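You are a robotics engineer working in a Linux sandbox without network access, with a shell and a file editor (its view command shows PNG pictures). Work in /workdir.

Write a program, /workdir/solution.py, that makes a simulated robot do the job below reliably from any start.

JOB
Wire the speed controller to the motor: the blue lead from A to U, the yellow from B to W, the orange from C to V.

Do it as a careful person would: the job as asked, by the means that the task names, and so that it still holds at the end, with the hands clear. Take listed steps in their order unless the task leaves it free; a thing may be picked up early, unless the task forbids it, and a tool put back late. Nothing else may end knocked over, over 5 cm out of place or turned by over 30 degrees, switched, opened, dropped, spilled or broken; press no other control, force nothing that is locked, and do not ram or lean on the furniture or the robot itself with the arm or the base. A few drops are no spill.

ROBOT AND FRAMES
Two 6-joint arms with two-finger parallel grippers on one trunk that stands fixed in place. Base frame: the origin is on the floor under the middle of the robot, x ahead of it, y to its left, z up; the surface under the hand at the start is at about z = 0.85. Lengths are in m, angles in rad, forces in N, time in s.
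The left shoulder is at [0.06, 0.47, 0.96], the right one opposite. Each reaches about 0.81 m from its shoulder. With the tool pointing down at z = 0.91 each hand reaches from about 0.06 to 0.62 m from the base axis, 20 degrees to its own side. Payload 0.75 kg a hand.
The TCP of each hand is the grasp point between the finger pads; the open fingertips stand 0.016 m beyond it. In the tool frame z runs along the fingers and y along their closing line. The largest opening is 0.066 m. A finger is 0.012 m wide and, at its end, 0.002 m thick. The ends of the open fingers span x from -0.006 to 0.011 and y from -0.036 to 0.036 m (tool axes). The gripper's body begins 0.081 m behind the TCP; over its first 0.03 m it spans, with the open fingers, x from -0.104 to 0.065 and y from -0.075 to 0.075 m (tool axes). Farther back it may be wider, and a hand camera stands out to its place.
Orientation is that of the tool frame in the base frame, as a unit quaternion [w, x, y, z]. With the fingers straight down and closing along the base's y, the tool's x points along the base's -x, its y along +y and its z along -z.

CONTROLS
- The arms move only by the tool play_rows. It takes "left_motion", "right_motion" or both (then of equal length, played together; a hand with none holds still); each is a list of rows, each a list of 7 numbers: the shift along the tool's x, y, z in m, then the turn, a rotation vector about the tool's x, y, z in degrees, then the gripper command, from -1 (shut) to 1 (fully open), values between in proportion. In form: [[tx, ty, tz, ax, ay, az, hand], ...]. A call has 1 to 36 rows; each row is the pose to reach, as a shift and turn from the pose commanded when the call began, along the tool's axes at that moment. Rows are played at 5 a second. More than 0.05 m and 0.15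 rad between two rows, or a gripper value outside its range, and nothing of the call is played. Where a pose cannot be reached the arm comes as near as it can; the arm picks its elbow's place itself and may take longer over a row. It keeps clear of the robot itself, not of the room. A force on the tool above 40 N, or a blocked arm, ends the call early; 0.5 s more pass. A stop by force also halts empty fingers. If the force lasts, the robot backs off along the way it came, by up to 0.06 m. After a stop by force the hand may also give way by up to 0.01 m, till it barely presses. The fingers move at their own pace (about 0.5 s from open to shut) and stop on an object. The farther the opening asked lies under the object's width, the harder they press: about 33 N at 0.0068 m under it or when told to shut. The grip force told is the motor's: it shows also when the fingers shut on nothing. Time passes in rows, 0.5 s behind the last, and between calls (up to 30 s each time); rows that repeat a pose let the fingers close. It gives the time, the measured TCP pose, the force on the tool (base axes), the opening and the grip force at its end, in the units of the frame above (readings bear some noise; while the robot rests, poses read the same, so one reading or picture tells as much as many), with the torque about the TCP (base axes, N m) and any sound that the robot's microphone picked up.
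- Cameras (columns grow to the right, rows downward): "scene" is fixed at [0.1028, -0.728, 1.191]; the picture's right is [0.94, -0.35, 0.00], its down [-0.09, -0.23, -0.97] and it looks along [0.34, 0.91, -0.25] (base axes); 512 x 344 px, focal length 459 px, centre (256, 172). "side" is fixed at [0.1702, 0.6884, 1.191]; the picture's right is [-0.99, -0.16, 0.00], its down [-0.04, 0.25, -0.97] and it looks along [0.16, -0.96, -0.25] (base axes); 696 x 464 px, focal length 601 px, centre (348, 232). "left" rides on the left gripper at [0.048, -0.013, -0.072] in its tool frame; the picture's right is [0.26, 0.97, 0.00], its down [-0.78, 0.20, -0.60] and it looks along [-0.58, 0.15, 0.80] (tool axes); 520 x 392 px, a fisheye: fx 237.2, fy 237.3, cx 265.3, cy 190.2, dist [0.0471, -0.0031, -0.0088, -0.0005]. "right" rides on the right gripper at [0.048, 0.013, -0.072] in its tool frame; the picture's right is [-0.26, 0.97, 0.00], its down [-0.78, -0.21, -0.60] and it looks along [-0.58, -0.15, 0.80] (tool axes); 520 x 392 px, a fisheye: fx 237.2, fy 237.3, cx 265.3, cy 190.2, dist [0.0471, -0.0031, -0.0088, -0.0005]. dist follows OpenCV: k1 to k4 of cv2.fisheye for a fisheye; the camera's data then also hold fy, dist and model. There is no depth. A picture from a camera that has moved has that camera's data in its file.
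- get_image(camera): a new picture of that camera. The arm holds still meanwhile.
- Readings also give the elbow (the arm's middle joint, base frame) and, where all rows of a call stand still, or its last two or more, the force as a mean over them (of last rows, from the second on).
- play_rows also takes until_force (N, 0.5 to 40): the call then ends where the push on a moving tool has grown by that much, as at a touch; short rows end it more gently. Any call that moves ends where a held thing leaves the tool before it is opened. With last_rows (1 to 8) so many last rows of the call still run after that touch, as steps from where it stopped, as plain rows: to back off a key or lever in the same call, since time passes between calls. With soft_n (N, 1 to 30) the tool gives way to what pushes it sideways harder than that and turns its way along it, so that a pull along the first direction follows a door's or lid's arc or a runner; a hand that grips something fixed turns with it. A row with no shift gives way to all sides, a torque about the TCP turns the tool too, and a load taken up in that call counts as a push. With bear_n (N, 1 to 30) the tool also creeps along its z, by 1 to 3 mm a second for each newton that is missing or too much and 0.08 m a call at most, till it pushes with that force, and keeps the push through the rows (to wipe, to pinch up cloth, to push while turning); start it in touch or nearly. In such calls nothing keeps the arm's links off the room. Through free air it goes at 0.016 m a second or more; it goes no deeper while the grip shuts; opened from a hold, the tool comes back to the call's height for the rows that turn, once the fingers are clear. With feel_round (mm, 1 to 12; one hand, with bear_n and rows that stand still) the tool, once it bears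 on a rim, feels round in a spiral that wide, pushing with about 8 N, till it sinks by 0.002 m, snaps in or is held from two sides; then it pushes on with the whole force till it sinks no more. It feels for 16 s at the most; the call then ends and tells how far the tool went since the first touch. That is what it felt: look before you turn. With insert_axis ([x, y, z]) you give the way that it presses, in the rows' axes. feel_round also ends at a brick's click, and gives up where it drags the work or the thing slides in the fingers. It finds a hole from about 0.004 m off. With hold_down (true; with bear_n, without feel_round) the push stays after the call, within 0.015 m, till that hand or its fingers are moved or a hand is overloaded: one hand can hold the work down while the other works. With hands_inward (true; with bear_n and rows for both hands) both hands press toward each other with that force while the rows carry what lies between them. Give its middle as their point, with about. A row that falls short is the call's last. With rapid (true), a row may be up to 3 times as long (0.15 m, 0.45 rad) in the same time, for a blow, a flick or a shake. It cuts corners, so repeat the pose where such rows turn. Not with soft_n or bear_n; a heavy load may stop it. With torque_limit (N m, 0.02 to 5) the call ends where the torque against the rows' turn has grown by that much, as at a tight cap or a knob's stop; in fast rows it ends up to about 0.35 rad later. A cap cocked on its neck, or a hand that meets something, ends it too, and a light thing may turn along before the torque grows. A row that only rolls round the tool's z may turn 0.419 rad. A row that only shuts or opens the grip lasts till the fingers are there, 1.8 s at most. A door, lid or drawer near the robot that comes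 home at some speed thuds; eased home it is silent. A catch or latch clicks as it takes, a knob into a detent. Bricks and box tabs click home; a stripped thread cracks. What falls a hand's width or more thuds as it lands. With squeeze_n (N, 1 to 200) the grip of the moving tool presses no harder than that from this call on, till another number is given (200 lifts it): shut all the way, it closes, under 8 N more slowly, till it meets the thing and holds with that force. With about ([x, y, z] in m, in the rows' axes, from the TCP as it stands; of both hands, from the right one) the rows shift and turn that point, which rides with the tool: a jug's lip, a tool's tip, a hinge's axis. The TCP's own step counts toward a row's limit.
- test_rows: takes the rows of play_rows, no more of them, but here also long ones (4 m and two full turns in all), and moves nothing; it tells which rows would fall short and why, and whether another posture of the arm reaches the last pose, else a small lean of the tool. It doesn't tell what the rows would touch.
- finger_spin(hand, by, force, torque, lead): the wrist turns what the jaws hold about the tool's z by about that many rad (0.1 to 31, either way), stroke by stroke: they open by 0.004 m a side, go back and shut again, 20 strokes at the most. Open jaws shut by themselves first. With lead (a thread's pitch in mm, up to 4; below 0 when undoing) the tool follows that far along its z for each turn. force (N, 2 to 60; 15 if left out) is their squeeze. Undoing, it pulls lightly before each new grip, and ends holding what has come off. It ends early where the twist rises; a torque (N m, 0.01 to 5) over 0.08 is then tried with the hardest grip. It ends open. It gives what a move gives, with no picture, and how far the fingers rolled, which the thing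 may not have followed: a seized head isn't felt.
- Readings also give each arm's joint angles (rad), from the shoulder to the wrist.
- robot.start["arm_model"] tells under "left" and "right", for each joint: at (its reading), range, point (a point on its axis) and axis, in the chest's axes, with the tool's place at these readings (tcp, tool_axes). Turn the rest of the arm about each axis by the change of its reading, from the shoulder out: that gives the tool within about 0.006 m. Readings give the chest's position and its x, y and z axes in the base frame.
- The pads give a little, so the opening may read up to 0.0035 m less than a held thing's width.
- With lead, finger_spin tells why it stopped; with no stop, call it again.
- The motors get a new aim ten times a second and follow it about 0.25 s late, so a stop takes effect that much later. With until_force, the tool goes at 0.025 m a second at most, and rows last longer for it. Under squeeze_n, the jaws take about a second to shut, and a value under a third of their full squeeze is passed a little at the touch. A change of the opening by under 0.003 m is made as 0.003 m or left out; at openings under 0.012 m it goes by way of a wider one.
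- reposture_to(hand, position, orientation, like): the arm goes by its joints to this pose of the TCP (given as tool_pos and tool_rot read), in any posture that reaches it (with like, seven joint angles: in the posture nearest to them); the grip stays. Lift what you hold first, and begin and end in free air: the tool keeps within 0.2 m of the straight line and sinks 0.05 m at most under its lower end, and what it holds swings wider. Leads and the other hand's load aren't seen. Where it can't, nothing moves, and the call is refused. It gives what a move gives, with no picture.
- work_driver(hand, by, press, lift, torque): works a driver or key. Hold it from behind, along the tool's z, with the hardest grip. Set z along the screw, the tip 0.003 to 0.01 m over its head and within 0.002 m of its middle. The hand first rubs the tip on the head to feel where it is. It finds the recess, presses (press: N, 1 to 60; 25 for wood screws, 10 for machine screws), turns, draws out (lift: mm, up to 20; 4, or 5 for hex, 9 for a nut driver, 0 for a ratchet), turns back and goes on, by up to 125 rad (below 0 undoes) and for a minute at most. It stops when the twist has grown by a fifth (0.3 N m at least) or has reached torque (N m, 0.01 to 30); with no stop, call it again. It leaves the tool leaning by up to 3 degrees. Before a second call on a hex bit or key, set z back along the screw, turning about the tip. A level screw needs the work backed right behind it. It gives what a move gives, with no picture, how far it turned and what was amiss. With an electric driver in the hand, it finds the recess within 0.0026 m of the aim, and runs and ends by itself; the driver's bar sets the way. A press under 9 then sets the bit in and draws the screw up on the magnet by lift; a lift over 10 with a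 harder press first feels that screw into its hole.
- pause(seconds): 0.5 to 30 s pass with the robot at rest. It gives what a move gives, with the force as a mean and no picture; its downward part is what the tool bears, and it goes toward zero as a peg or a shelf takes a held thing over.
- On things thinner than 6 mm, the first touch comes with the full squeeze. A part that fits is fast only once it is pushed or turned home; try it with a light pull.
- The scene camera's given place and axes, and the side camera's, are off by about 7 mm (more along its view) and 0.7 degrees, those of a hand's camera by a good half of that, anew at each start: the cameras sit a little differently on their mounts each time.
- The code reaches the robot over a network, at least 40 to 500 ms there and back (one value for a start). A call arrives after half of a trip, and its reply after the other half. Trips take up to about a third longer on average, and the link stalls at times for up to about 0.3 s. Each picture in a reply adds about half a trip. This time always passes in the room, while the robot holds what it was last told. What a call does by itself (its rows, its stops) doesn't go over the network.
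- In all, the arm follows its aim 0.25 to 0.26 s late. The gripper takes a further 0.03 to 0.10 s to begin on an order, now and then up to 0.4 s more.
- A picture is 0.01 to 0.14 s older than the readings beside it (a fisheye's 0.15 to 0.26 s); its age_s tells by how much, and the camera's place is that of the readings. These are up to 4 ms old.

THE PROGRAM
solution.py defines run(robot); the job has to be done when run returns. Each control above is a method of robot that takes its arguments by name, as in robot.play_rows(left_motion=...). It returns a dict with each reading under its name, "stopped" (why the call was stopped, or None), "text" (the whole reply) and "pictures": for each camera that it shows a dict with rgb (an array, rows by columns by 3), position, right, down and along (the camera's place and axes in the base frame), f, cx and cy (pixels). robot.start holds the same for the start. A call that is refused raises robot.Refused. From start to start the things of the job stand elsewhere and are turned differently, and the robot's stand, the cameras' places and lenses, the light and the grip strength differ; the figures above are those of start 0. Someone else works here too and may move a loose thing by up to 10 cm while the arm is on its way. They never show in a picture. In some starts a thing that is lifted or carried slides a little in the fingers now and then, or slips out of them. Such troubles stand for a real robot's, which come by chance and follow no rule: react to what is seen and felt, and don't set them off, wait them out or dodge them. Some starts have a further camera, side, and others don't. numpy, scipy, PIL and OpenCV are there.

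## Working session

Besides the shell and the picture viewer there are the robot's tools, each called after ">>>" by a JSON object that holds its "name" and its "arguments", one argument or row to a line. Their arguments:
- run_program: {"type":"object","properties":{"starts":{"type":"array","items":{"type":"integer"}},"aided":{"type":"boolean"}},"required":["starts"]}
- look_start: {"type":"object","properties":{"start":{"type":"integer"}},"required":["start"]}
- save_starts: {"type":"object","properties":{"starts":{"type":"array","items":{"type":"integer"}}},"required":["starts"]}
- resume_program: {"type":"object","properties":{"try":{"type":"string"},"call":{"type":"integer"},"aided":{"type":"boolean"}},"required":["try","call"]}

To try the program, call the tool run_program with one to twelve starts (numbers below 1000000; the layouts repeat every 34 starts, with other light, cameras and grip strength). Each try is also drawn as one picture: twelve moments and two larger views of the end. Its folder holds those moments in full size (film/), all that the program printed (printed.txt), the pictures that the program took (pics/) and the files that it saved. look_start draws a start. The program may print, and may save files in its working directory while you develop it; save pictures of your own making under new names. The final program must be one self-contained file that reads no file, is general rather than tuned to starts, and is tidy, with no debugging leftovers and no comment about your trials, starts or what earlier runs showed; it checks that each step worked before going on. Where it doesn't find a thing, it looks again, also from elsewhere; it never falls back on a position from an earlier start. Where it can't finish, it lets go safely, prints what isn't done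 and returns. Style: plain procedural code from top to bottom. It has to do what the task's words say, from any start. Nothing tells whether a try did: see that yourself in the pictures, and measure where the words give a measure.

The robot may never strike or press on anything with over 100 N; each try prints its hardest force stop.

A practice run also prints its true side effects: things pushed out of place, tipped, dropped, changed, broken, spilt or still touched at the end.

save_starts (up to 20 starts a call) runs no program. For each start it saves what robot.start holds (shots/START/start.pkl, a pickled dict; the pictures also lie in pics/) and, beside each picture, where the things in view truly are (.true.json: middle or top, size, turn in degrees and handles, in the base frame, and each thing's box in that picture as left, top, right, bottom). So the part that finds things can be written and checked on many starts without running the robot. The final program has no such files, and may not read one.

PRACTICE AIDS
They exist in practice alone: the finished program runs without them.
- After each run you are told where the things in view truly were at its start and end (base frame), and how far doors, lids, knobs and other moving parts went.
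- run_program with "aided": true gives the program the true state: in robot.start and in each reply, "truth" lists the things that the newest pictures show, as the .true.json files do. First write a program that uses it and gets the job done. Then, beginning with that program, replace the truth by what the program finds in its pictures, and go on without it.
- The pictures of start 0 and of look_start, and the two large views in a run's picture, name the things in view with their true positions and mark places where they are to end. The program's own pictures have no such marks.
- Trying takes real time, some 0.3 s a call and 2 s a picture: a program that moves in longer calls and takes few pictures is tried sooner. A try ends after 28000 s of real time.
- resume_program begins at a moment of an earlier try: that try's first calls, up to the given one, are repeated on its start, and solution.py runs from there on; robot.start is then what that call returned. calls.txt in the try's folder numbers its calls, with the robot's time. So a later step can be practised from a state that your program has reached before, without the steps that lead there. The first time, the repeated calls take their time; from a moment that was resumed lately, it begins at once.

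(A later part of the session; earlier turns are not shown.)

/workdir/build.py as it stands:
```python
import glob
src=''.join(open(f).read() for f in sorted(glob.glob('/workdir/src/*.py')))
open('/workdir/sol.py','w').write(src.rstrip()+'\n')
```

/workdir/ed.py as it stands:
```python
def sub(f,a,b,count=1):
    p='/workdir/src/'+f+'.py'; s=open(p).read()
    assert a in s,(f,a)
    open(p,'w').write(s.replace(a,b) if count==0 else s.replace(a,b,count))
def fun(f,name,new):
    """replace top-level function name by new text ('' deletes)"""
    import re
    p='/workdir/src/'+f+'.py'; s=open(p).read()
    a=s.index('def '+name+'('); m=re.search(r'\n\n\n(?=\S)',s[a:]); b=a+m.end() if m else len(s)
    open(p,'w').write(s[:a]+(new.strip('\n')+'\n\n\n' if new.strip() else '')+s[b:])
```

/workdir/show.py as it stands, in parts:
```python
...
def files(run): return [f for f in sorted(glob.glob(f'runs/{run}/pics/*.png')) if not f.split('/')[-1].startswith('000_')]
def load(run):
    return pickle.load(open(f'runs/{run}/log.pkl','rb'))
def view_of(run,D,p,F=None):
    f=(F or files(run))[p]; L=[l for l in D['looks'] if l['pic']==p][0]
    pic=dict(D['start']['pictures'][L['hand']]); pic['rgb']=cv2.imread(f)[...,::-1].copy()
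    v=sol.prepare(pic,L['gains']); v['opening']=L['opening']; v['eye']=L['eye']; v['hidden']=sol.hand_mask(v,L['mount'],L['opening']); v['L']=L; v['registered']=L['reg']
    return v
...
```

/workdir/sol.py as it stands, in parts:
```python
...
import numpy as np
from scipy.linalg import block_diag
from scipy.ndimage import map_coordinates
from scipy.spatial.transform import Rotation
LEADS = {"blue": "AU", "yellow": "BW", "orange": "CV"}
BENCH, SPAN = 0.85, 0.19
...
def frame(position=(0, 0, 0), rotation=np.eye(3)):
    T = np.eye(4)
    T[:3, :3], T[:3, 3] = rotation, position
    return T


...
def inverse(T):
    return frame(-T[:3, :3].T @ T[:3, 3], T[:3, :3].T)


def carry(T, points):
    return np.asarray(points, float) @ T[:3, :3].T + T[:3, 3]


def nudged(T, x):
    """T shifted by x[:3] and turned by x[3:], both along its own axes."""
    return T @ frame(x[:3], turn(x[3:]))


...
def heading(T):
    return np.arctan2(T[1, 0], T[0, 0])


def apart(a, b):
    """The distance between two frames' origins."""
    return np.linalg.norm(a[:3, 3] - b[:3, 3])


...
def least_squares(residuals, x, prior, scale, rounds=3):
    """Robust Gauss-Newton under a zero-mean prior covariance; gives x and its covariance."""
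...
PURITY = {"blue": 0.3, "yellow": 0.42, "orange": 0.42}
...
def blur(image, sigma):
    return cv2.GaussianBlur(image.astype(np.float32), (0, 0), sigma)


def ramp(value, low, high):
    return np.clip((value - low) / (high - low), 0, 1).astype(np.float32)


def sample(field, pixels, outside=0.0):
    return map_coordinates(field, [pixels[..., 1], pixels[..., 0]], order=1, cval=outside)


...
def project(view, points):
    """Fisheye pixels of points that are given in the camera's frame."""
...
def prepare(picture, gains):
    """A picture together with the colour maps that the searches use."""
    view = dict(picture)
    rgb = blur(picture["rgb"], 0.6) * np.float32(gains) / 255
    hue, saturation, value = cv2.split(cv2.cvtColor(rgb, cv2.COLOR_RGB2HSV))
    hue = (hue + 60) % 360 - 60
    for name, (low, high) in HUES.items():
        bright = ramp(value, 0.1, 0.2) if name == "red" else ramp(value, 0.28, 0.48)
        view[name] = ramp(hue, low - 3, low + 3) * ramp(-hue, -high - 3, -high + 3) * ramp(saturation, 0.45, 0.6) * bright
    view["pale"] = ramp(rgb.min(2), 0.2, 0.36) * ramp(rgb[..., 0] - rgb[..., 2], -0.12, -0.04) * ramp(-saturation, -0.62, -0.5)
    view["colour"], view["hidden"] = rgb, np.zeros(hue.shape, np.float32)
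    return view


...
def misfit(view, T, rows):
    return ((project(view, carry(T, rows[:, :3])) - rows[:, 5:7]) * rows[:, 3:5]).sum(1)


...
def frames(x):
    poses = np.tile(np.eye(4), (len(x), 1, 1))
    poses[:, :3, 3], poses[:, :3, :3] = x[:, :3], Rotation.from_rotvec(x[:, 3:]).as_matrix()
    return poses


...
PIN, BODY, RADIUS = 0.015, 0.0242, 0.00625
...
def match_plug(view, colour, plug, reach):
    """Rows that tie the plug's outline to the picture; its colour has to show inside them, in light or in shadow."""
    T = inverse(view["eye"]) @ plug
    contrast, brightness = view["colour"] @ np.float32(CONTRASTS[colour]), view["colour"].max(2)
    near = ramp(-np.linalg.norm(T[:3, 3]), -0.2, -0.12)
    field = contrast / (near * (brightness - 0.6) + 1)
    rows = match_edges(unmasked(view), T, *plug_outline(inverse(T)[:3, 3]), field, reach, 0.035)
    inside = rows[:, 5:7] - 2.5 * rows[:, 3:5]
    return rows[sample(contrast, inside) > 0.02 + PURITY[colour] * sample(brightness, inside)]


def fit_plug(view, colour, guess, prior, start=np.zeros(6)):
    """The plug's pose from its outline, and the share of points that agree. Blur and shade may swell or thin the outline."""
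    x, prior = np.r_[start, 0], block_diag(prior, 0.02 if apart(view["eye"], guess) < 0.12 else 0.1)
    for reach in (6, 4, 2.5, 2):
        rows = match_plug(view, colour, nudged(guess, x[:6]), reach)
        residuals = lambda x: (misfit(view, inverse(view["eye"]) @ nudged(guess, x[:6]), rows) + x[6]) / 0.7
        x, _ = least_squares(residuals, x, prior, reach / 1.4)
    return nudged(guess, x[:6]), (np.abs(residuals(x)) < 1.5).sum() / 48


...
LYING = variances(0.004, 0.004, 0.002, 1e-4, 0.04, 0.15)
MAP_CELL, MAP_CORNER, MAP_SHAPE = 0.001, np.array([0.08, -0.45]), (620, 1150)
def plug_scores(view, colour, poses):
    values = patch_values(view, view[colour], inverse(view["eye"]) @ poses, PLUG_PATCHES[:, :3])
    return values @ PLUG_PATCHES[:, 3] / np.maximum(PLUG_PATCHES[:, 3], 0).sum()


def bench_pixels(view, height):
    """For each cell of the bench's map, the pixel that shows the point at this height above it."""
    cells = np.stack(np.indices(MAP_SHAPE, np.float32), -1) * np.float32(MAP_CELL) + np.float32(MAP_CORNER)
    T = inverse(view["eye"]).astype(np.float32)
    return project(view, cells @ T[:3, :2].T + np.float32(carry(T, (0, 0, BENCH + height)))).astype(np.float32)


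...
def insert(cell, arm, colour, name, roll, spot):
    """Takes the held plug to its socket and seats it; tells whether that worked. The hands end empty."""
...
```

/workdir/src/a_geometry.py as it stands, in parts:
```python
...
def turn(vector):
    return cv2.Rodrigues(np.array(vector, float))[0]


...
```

View /workdir/v/a.png

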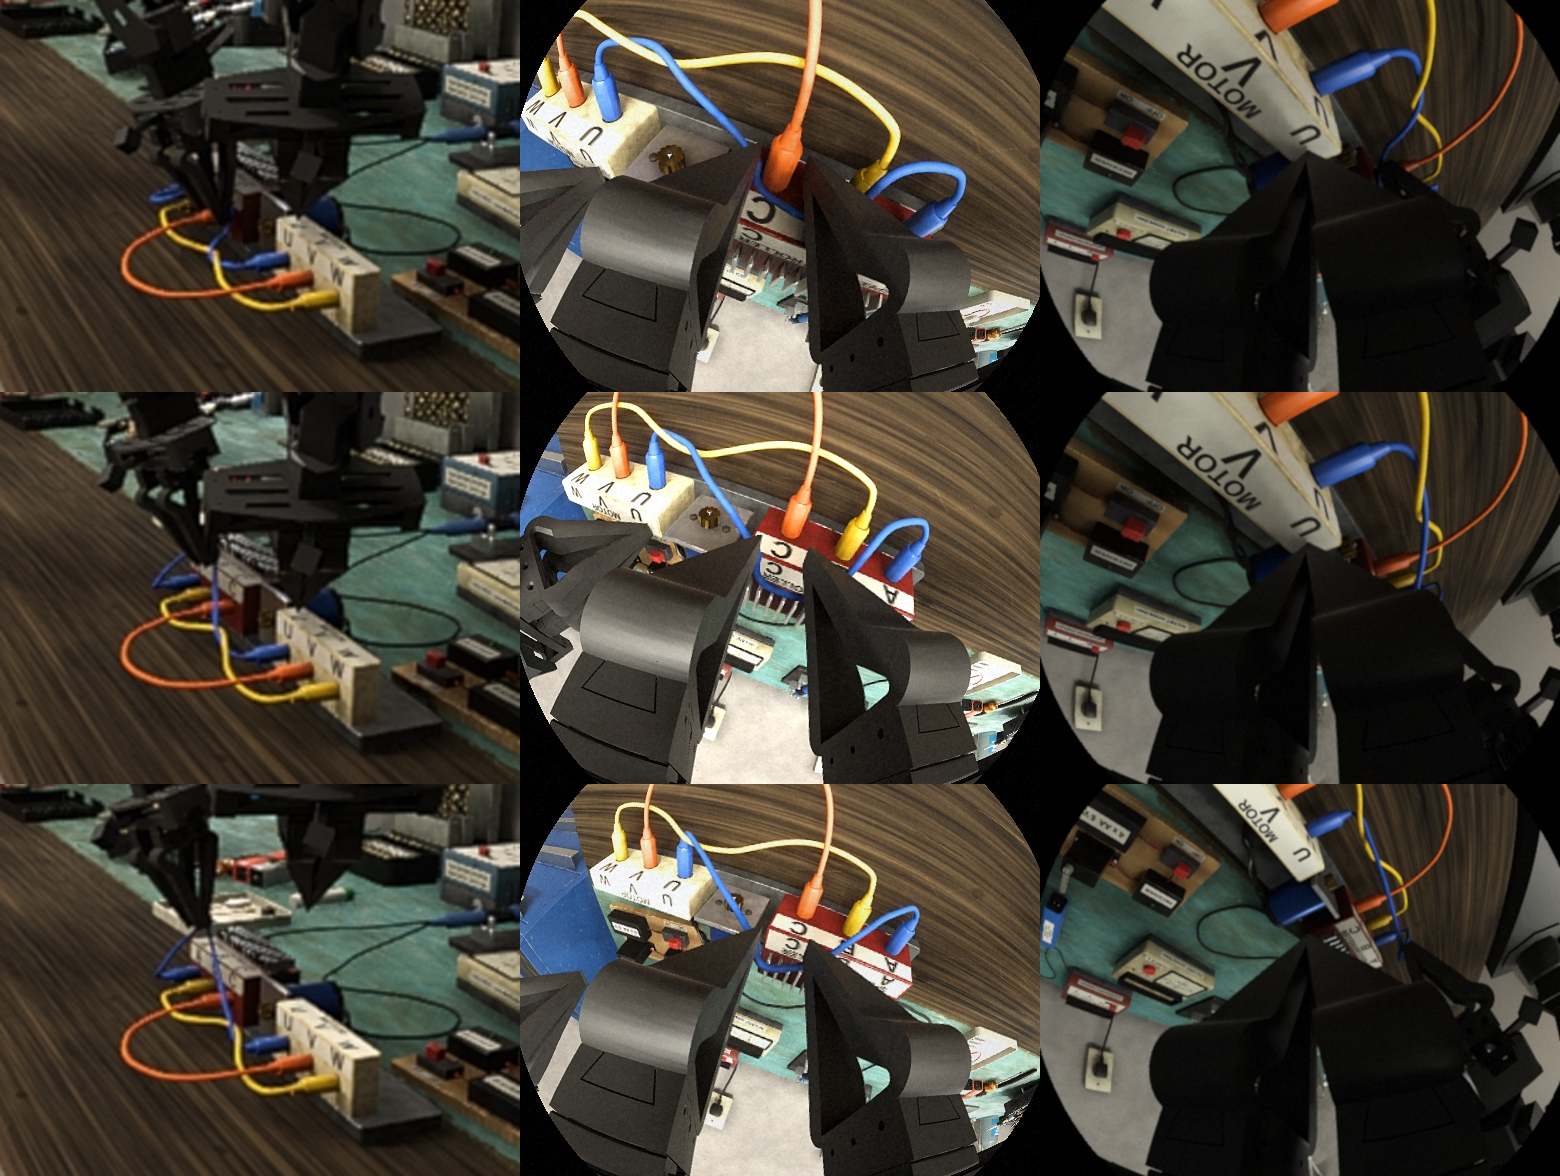

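```bash
cd /workdir && cp -r src src_v5 && python3 - <<'E'
from ed import *
fun('d_plugs','fit_plug','''
def fit_plug(view, colour, guess, prior, x=np.zeros(6)):
    """The plug's pose from its outline, and the share of points that agree."""
    for reach in (6, 4, 2.5, 2):
        rows = match_plug(view, colour, nudged(guess, x), reach)
        residuals = lambda x: misfit(view, inverse(view["eye"]) @ nudged(guess, x), rows) / 0.7
        x, _ = least_squares(residuals, x, prior, reach / 1.4)
    return nudged(guess, x), (np.abs(residuals(x)) < 1.5).sum() / 48
''')
sub('a_geometry','from scipy.linalg import block_diag\n','')
sub('d_plugs','''    return rows[sample(contrast, inside) > 0.02 + PURITY[colour] * sample(brightness, inside)]''',
'''    return rows[(sample(contrast, inside) > 0.02 + PURITY[colour] * sample(brightness, inside)) | (sample(view[colour], inside) > 0.5)]''')
sub('b_pictures','''        view[name] = ramp(hue, low - 3, low + 3) * ramp(-hue, -high - 3, -high + 3) * ramp(saturation, 0.45, 0.6) * bright
''','''        tinted = ramp(hue, low - 3, low + 3) * ramp(-hue, -high - 3, -high + 3)
        plain = tinted * ramp(saturation, 0.45, 0.6) * bright
        highlight = tinted * ramp(saturation, 0.2, 0.3) * ramp(value, 0.7, 0.85) * cv2.dilate(plain, np.ones((5, 5)))
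        view[name] = np.maximum(plain, highlight)
''')
E
python3 build.py; cat > t23.py <<'E'
"""detection statistics on survey views"""
import sys,glob,numpy as np,sol,show,cv2,pickle
from sol import *
def cands(view,colour):
    grid = np.meshgrid(np.arange(-6, 7, 2) / 1000, np.arange(-6, 7, 2) / 1000, np.arange(0, 6.28, 0.13))
    trials = frames(np.insert(np.stack(grid, -1).reshape(-1, 3), [2, 2, 2], 0, 1)) @ frame(BODY / 2 * X)
    shown = cv2.remap(view[colour] * (1 - view["hidden"]), bench_pixels(view, RADIUS), None, cv2.INTER_LINEAR)
    blobs, found = blur(shown, 4.5) - 1.2 * blur(shown, 14), []
    peaks = np.argwhere((blobs == cv2.dilate(blobs, np.ones((21, 21)))) & (blobs > 0.22))
    for peak in sorted(peaks, key=lambda peak: -blobs[tuple(peak)])[:10]:
        poses = frame((*(MAP_CORNER + MAP_CELL * peak), BENCH + RADIUS)) @ trials
        scores = plug_scores(view, colour, poses)
        if scores.max() > 0.45:
            pose, share = fit_plug(view, colour, poses[scores.argmax()], LYING)
            found.append((pose, blobs[tuple(peak)], scores.max(), share))
    return found
rows=[]
for run in sys.argv[1:]:
    run=run.split('/')[-1]; D=show.load(run); F=show.files(run)
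    for call,col,idx,cell in D.get('cells',[]):
        for i in idx:
            L=D['looks'][i]
            if not L['truth']: continue
            v=show.view_of(run,D,L['pic'],F); S=inverse(L['stand'])
            for c in LEADS:
                T=[t for t in L['truth'] if t['name']==c+' plug']; used=set()
                for p,b,s,sh in cands(v,c):
                    x,y,_=carry(S,p[:3,3]); m=carry(p,-0.0095*X)
                    if not(-0.28<x<0.03 and -0.36<y<0.45): continue
                    px=lambda P: project(v,carry(inverse(v['eye']),P))
                    d=[np.linalg.norm(px(np.array(t['centre']))-px(m)) for t in T]
                    k=int(np.argmin(d)) if d else None
                    if d and d[k]<9:
                        t=T[k]; kind='seated' if t['centre'][2]>0.87 else 'true'; used.add(k)
                        err=(np.degrees(heading(p))-t['yaw']-90+180)%360-180
                        if kind=='true' and abs(err)>25: kind='flipped'
                    else: kind='false'
                    rows.append((kind,run,L['pic'],c,x,y,apart(v['eye'],p),b,s,sh))
                for k,t in enumerate(T):
                    if k not in used and t['centre'][2]<0.87:
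                        x,y,_=carry(S,t['centre']); rows.append(('missed',run,L['pic'],c,x,y,np.linalg.norm(v['eye'][:3,3]-t['centre']),0,0,0))
pickle.dump(rows,open('t23.pkl','wb'))
for kind in ('true','false','seated','flipped','missed'):
    R=np.array([r[4:] for r in rows if r[0]==kind]); print(kind,len(R))
    if len(R) and kind!='missed':
        for j,n in ((3,'blob'),(4,'score'),(5,'share')): print('   ',n,np.round(np.percentile(R[:,j],[0,1,5,50,95,99,100]),2))
        print('    product',np.round(np.percentile(R[:,3]*R[:,4]*R[:,5],[0,1,5,50,95,99,100]),2))
for r in rows:
    if r[0] in('missed','flipped') and r[6]<0.37: print(r[:4],np.round(r[4:],2))
E
time python3 t23.py runs/013_* runs/014_* runs/015_* 2>&1 | tail -50
```

```text
('missed', '013_start7', 209, 'blue') [-0.04  0.11  0.33  0.    0.    0.  ]
('missed', '013_start7', 209, 'yellow') [-0.05  0.08  0.34  0.    0.    0.  ]
('missed', '013_start7', 209, 'yellow') [-0.07 -0.02  0.35  0.    0.    0.  ]
('missed', '013_start7', 209, 'orange') [-0.08  0.02  0.34  0.    0.    0.  ]
('missed', '013_start7', 231, 'orange') [-0.08  0.02  0.34  0.    0.    0.  ]
('missed', '013_start7', 231, 'orange') [-0.08 -0.08  0.32  0.    0.    0.  ]
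('missed', '013_start7', 232, 'blue') [-0.04  0.11  0.33  0.    0.    0.  ]
('missed', '013_start7', 232, 'yellow') [-0.05  0.07  0.33  0.    0.    0.  ]
('missed', '013_start7', 232, 'yellow') [-0.07 -0.02  0.35  0.    0.    0.  ]
('missed', '013_start7', 232, 'orange') [-0.08  0.02  0.34  0.    0.    0.  ]
('flipped', '013_start7', 245, 'yellow') [-0.08 -0.02  0.34  0.39  0.74  0.52]
('missed', '013_start7', 245, 'orange') [-0.07  0.02  0.35  0.    0.    0.  ]
('missed', '013_start7', 245, 'orange') [-0.07 -0.08  0.33  0.    0.    0.  ]
('missed', '013_start7', 246, 'blue') [-0.03  0.1   0.34  0.    0.    0.  ]
('missed', '013_start7', 246, 'yellow') [-0.06 -0.02  0.36  0.    0.    0.  ]
('missed', '013_start7', 246, 'orange') [-0.06  0.02  0.35  0.    0.    0.  ]
('missed', '013_start7', 272, 'blue') [-0.02  0.1   0.34  0.    0.    0.  ]
('missed', '013_start7', 272, 'yellow') [-0.02  0.08  0.34  0.    0.    0.  ]
('missed', '013_start7', 272, 'yellow') [-0.05 -0.02  0.36  0.    0.    0.  ]
('missed', '013_start7', 272, 'orange') [-0.06  0.02  0.34  0.    0.    0.  ]
('missed', '013_start7', 273, 'yellow') [-0.05 -0.02  0.34  0.    0.    0.  ]
('missed', '013_start7', 273, 'orange') [-0.06  0.02  0.35  0.    0.    0.  ]
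('missed', '013_start7', 273, 'orange') [-0.04 -0.08  0.33  0.    0.    0.  ]
('missed', '013_start7', 295, 'blue') [-0.02  0.1   0.34  0.    0.    0.  ]
('missed', '013_start7', 295, 'yellow') [-0.02  0.08  0.34  0.    0.    0.  ]
('missed', '013_start7', 295, 'yellow') [-0.05 -0.02  0.35  0.    0.    0.  ]
('missed', '013_start7', 295, 'orange') [-0.06  0.02  0.34  0.    0.    0.  ]
('missed', '013_start7', 296, 'yellow') [-0.05 -0.02  0.34  0.    0.    0.  ]
('missed', '013_start7', 296, 'orange') [-0.06  0.02  0.35  0.    0.    0.  ]
('missed', '013_start7', 296, 'orange') [-0.04 -0.08  0.33  0.    0.    0.  ]
('missed', '013_start7', 321, 'blue') [-0.02  0.1   0.34  0.    0.    0.  ]
('missed', '013_start7', 321, 'yellow') [-0.02  0.08  0.34  0.    0.    0.  ]
('missed', '013_start7', 321, 'yellow') [-0.05 -0.02  0.35  0.    0.    0.  ]
('missed', '013_start7', 322, 'yellow') [-0.05 -0.02  0.34  0.    0.    0.  ]
('missed', '013_start7', 322, 'orange') [-0.05  0.02  0.35  0.    0.    0.  ]
('missed', '013_start7', 322, 'orange') [-0.04 -0.08  0.33  0.    0.    0.  ]
('missed', '013_start7', 346, 'blue') [-0.02  0.1   0.34  0.    0.    0.  ]
('missed', '013_start7', 346, 'yellow') [-0.02  0.08  0.34  0.    0.    0.  ]
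('missed', '013_start7', 346, 'yellow') [-0.05 -0.02  0.35  0.    0.    0.  ]
('missed', '013_start7', 346, 'orange') [-0.05  0.02  0.34  0.    0.    0.  ]
('missed', '013_start7', 347, 'yellow') [-0.05 -0.02  0.34  0.    0.    0.  ]
('missed', '013_start7', 347, 'orange') [-0.05  0.02  0.35  0.    0.    0.  ]
('missed', '013_start7', 347, 'orange') [-0.04 -0.09  0.33  0.    0.    0.  ]
('missed', '013_start7', 370, 'blue') [-0.02  0.1   0.34  0.    0.    0.  ]
('missed', '013_start7', 370, 'yellow') [-0.02  0.08  0.34  0.    0.    0.  ]
('missed', '013_start7', 370, 'yellow') [-0.05 -0.02  0.35  0.    0.    0.  ]
('flipped', '013_start7', 370, 'orange') [-0.07  0.01  0.34  0.38  0.73  0.5 ]
('missed', '013_start7', 371, 'yellow') [-0.05 -0.02  0.34  0.    0.    0.  ]
('missed', '013_start7', 371, 'orange') [-0.05  0.02  0.35  0.    0.    0.  ]
('missed', '013_start7', 371, 'orange') [-0.04 -0.09  0.33  0.    0.    0.  ]
real	1m45.333s
user	1m43.975s
sys	0m1.824s
```

```bash
cd /workdir && python3 - <<'E'
s=open('t23.py').read()
s=s.replace("""            for c in LEADS:
                T=[t for t in L['truth'] if t['name']==c+' plug']; used=set()""","""            st=[t for t in L['truth'] if t['name']=='motor test stand'][0]
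            ST=frame(np.array(st['centre'])*[1,1,0]+[0,0,0.85],turn(np.radians(st['yaw']+90)*Z))@frame(-0.032*X); M=L['stand']@inverse(ST)
            for c in LEADS:
                T=[dict(t,centre=carry(M,t['centre']),yaw=t['yaw']+np.degrees(heading(M))) for t in L['truth'] if t['name']==c+' plug']; used=set()""")
s=s[:s.index("for r in rows:\n    if r[0] in")]+"""
seen=set()
for r in rows:
    key=(r[1],r[3],round(r[4]*40),round(r[5]*40),r[0])
    if r[0] in('missed','flipped') and r[6]<0.36 and key not in seen and len(seen)<25: seen.add(key); print(*r[:4],np.round(r[4:],2))
"""
open('t23.py','w').write(s)
E
python3 t23.py runs/013_* runs/014_* runs/015_* 2>&1 | tail -50
```

```text
true 512
    blob [0.35 0.43 0.5  0.53 0.55 0.57 0.57]
    score [0.49 0.78 0.85 0.98 1.   1.   1.  ]
    share [0.52 0.59 0.9  1.   1.   1.   1.  ]
    product [0.14 0.22 0.39 0.51 0.54 0.55 0.55]
false 1272
    blob [0.22 0.22 0.23 0.32 0.47 0.53 0.62]
    score [0.46 0.48 0.57 0.73 0.88 0.98 1.  ]
    share [0.17 0.23 0.27 0.46 0.77 0.88 1.  ]
    product [0.02 0.03 0.04 0.1  0.26 0.35 0.53]
seated 13
    blob [0.45 0.46 0.48 0.52 0.53 0.53 0.53]
    score [0.92 0.92 0.92 0.98 1.   1.   1.  ]
    share [0.71 0.72 0.76 1.   1.   1.   1.  ]
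    product [0.33 0.33 0.33 0.51 0.53 0.53 0.53]
flipped 7
    blob [0.33 0.33 0.34 0.4  0.49 0.5  0.51]
    score [0.7  0.7  0.7  0.74 0.88 0.89 0.89]
    share [0.5  0.5  0.51 0.65 0.76 0.79 0.79]
    product [0.14 0.14 0.14 0.18 0.29 0.3  0.3 ]
missed 183
missed 013_start20 39 orange [-0.06 -0.05  0.33  0.    0.    0.  ]
missed 013_start25 8 blue [-0.12 -0.16  0.2   0.    0.    0.  ]
missed 013_start25 8 yellow [-0.11  0.23  0.33  0.    0.    0.  ]
missed 013_start25 8 yellow [-0.08  0.14  0.26  0.    0.    0.  ]
missed 013_start25 8 orange [-0.09  0.06  0.21  0.    0.    0.  ]
missed 013_start25 15 orange [-0.13  0.05  0.14  0.    0.    0.  ]
missed 013_start25 16 blue [-0.12  0.01  0.34  0.    0.    0.  ]
missed 013_start25 28 blue [-0.12  0.01  0.18  0.    0.    0.  ]
flipped 013_start25 87 orange [-0.13  0.03  0.33  0.44  0.85  0.69]
missed 013_start25 108 blue [-0.05 -0.05  0.21  0.    0.    0.  ]
missed 013_start7 31 blue [-0.05  0.01  0.35  0.    0.    0.  ]
missed 013_start7 31 orange [-0.09  0.03  0.35  0.    0.    0.  ]
missed 013_start7 31 orange [-0.09 -0.07  0.33  0.    0.    0.  ]
missed 013_start7 32 yellow [-0.06  0.19  0.34  0.    0.    0.  ]
missed 013_start7 32 yellow [-0.12  0.11  0.32  0.    0.    0.  ]
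flipped 013_start7 57 blue [-0.08  0.11  0.32  0.4   0.71  0.62]
flipped 013_start7 57 yellow [-0.11  0.12  0.32  0.51  0.89  0.67]
missed 013_start7 82 blue [-0.06  0.12  0.33  0.    0.    0.  ]
missed 013_start7 130 yellow [-0.08  0.16  0.33  0.    0.    0.  ]
missed 013_start7 130 yellow [-0.08 -0.01  0.35  0.    0.    0.  ]
missed 013_start7 156 yellow [-0.08 -0.01  0.33  0.    0.    0.  ]
missed 013_start7 157 yellow [-0.06  0.08  0.33  0.    0.    0.  ]
flipped 013_start7 245 yellow [-0.08 -0.02  0.34  0.39  0.74  0.52]
missed 013_start7 246 blue [-0.03  0.11  0.34  0.    0.    0.  ]
missed 013_start7 272 yellow [-0.03  0.08  0.34  0.    0.    0.  ]
```

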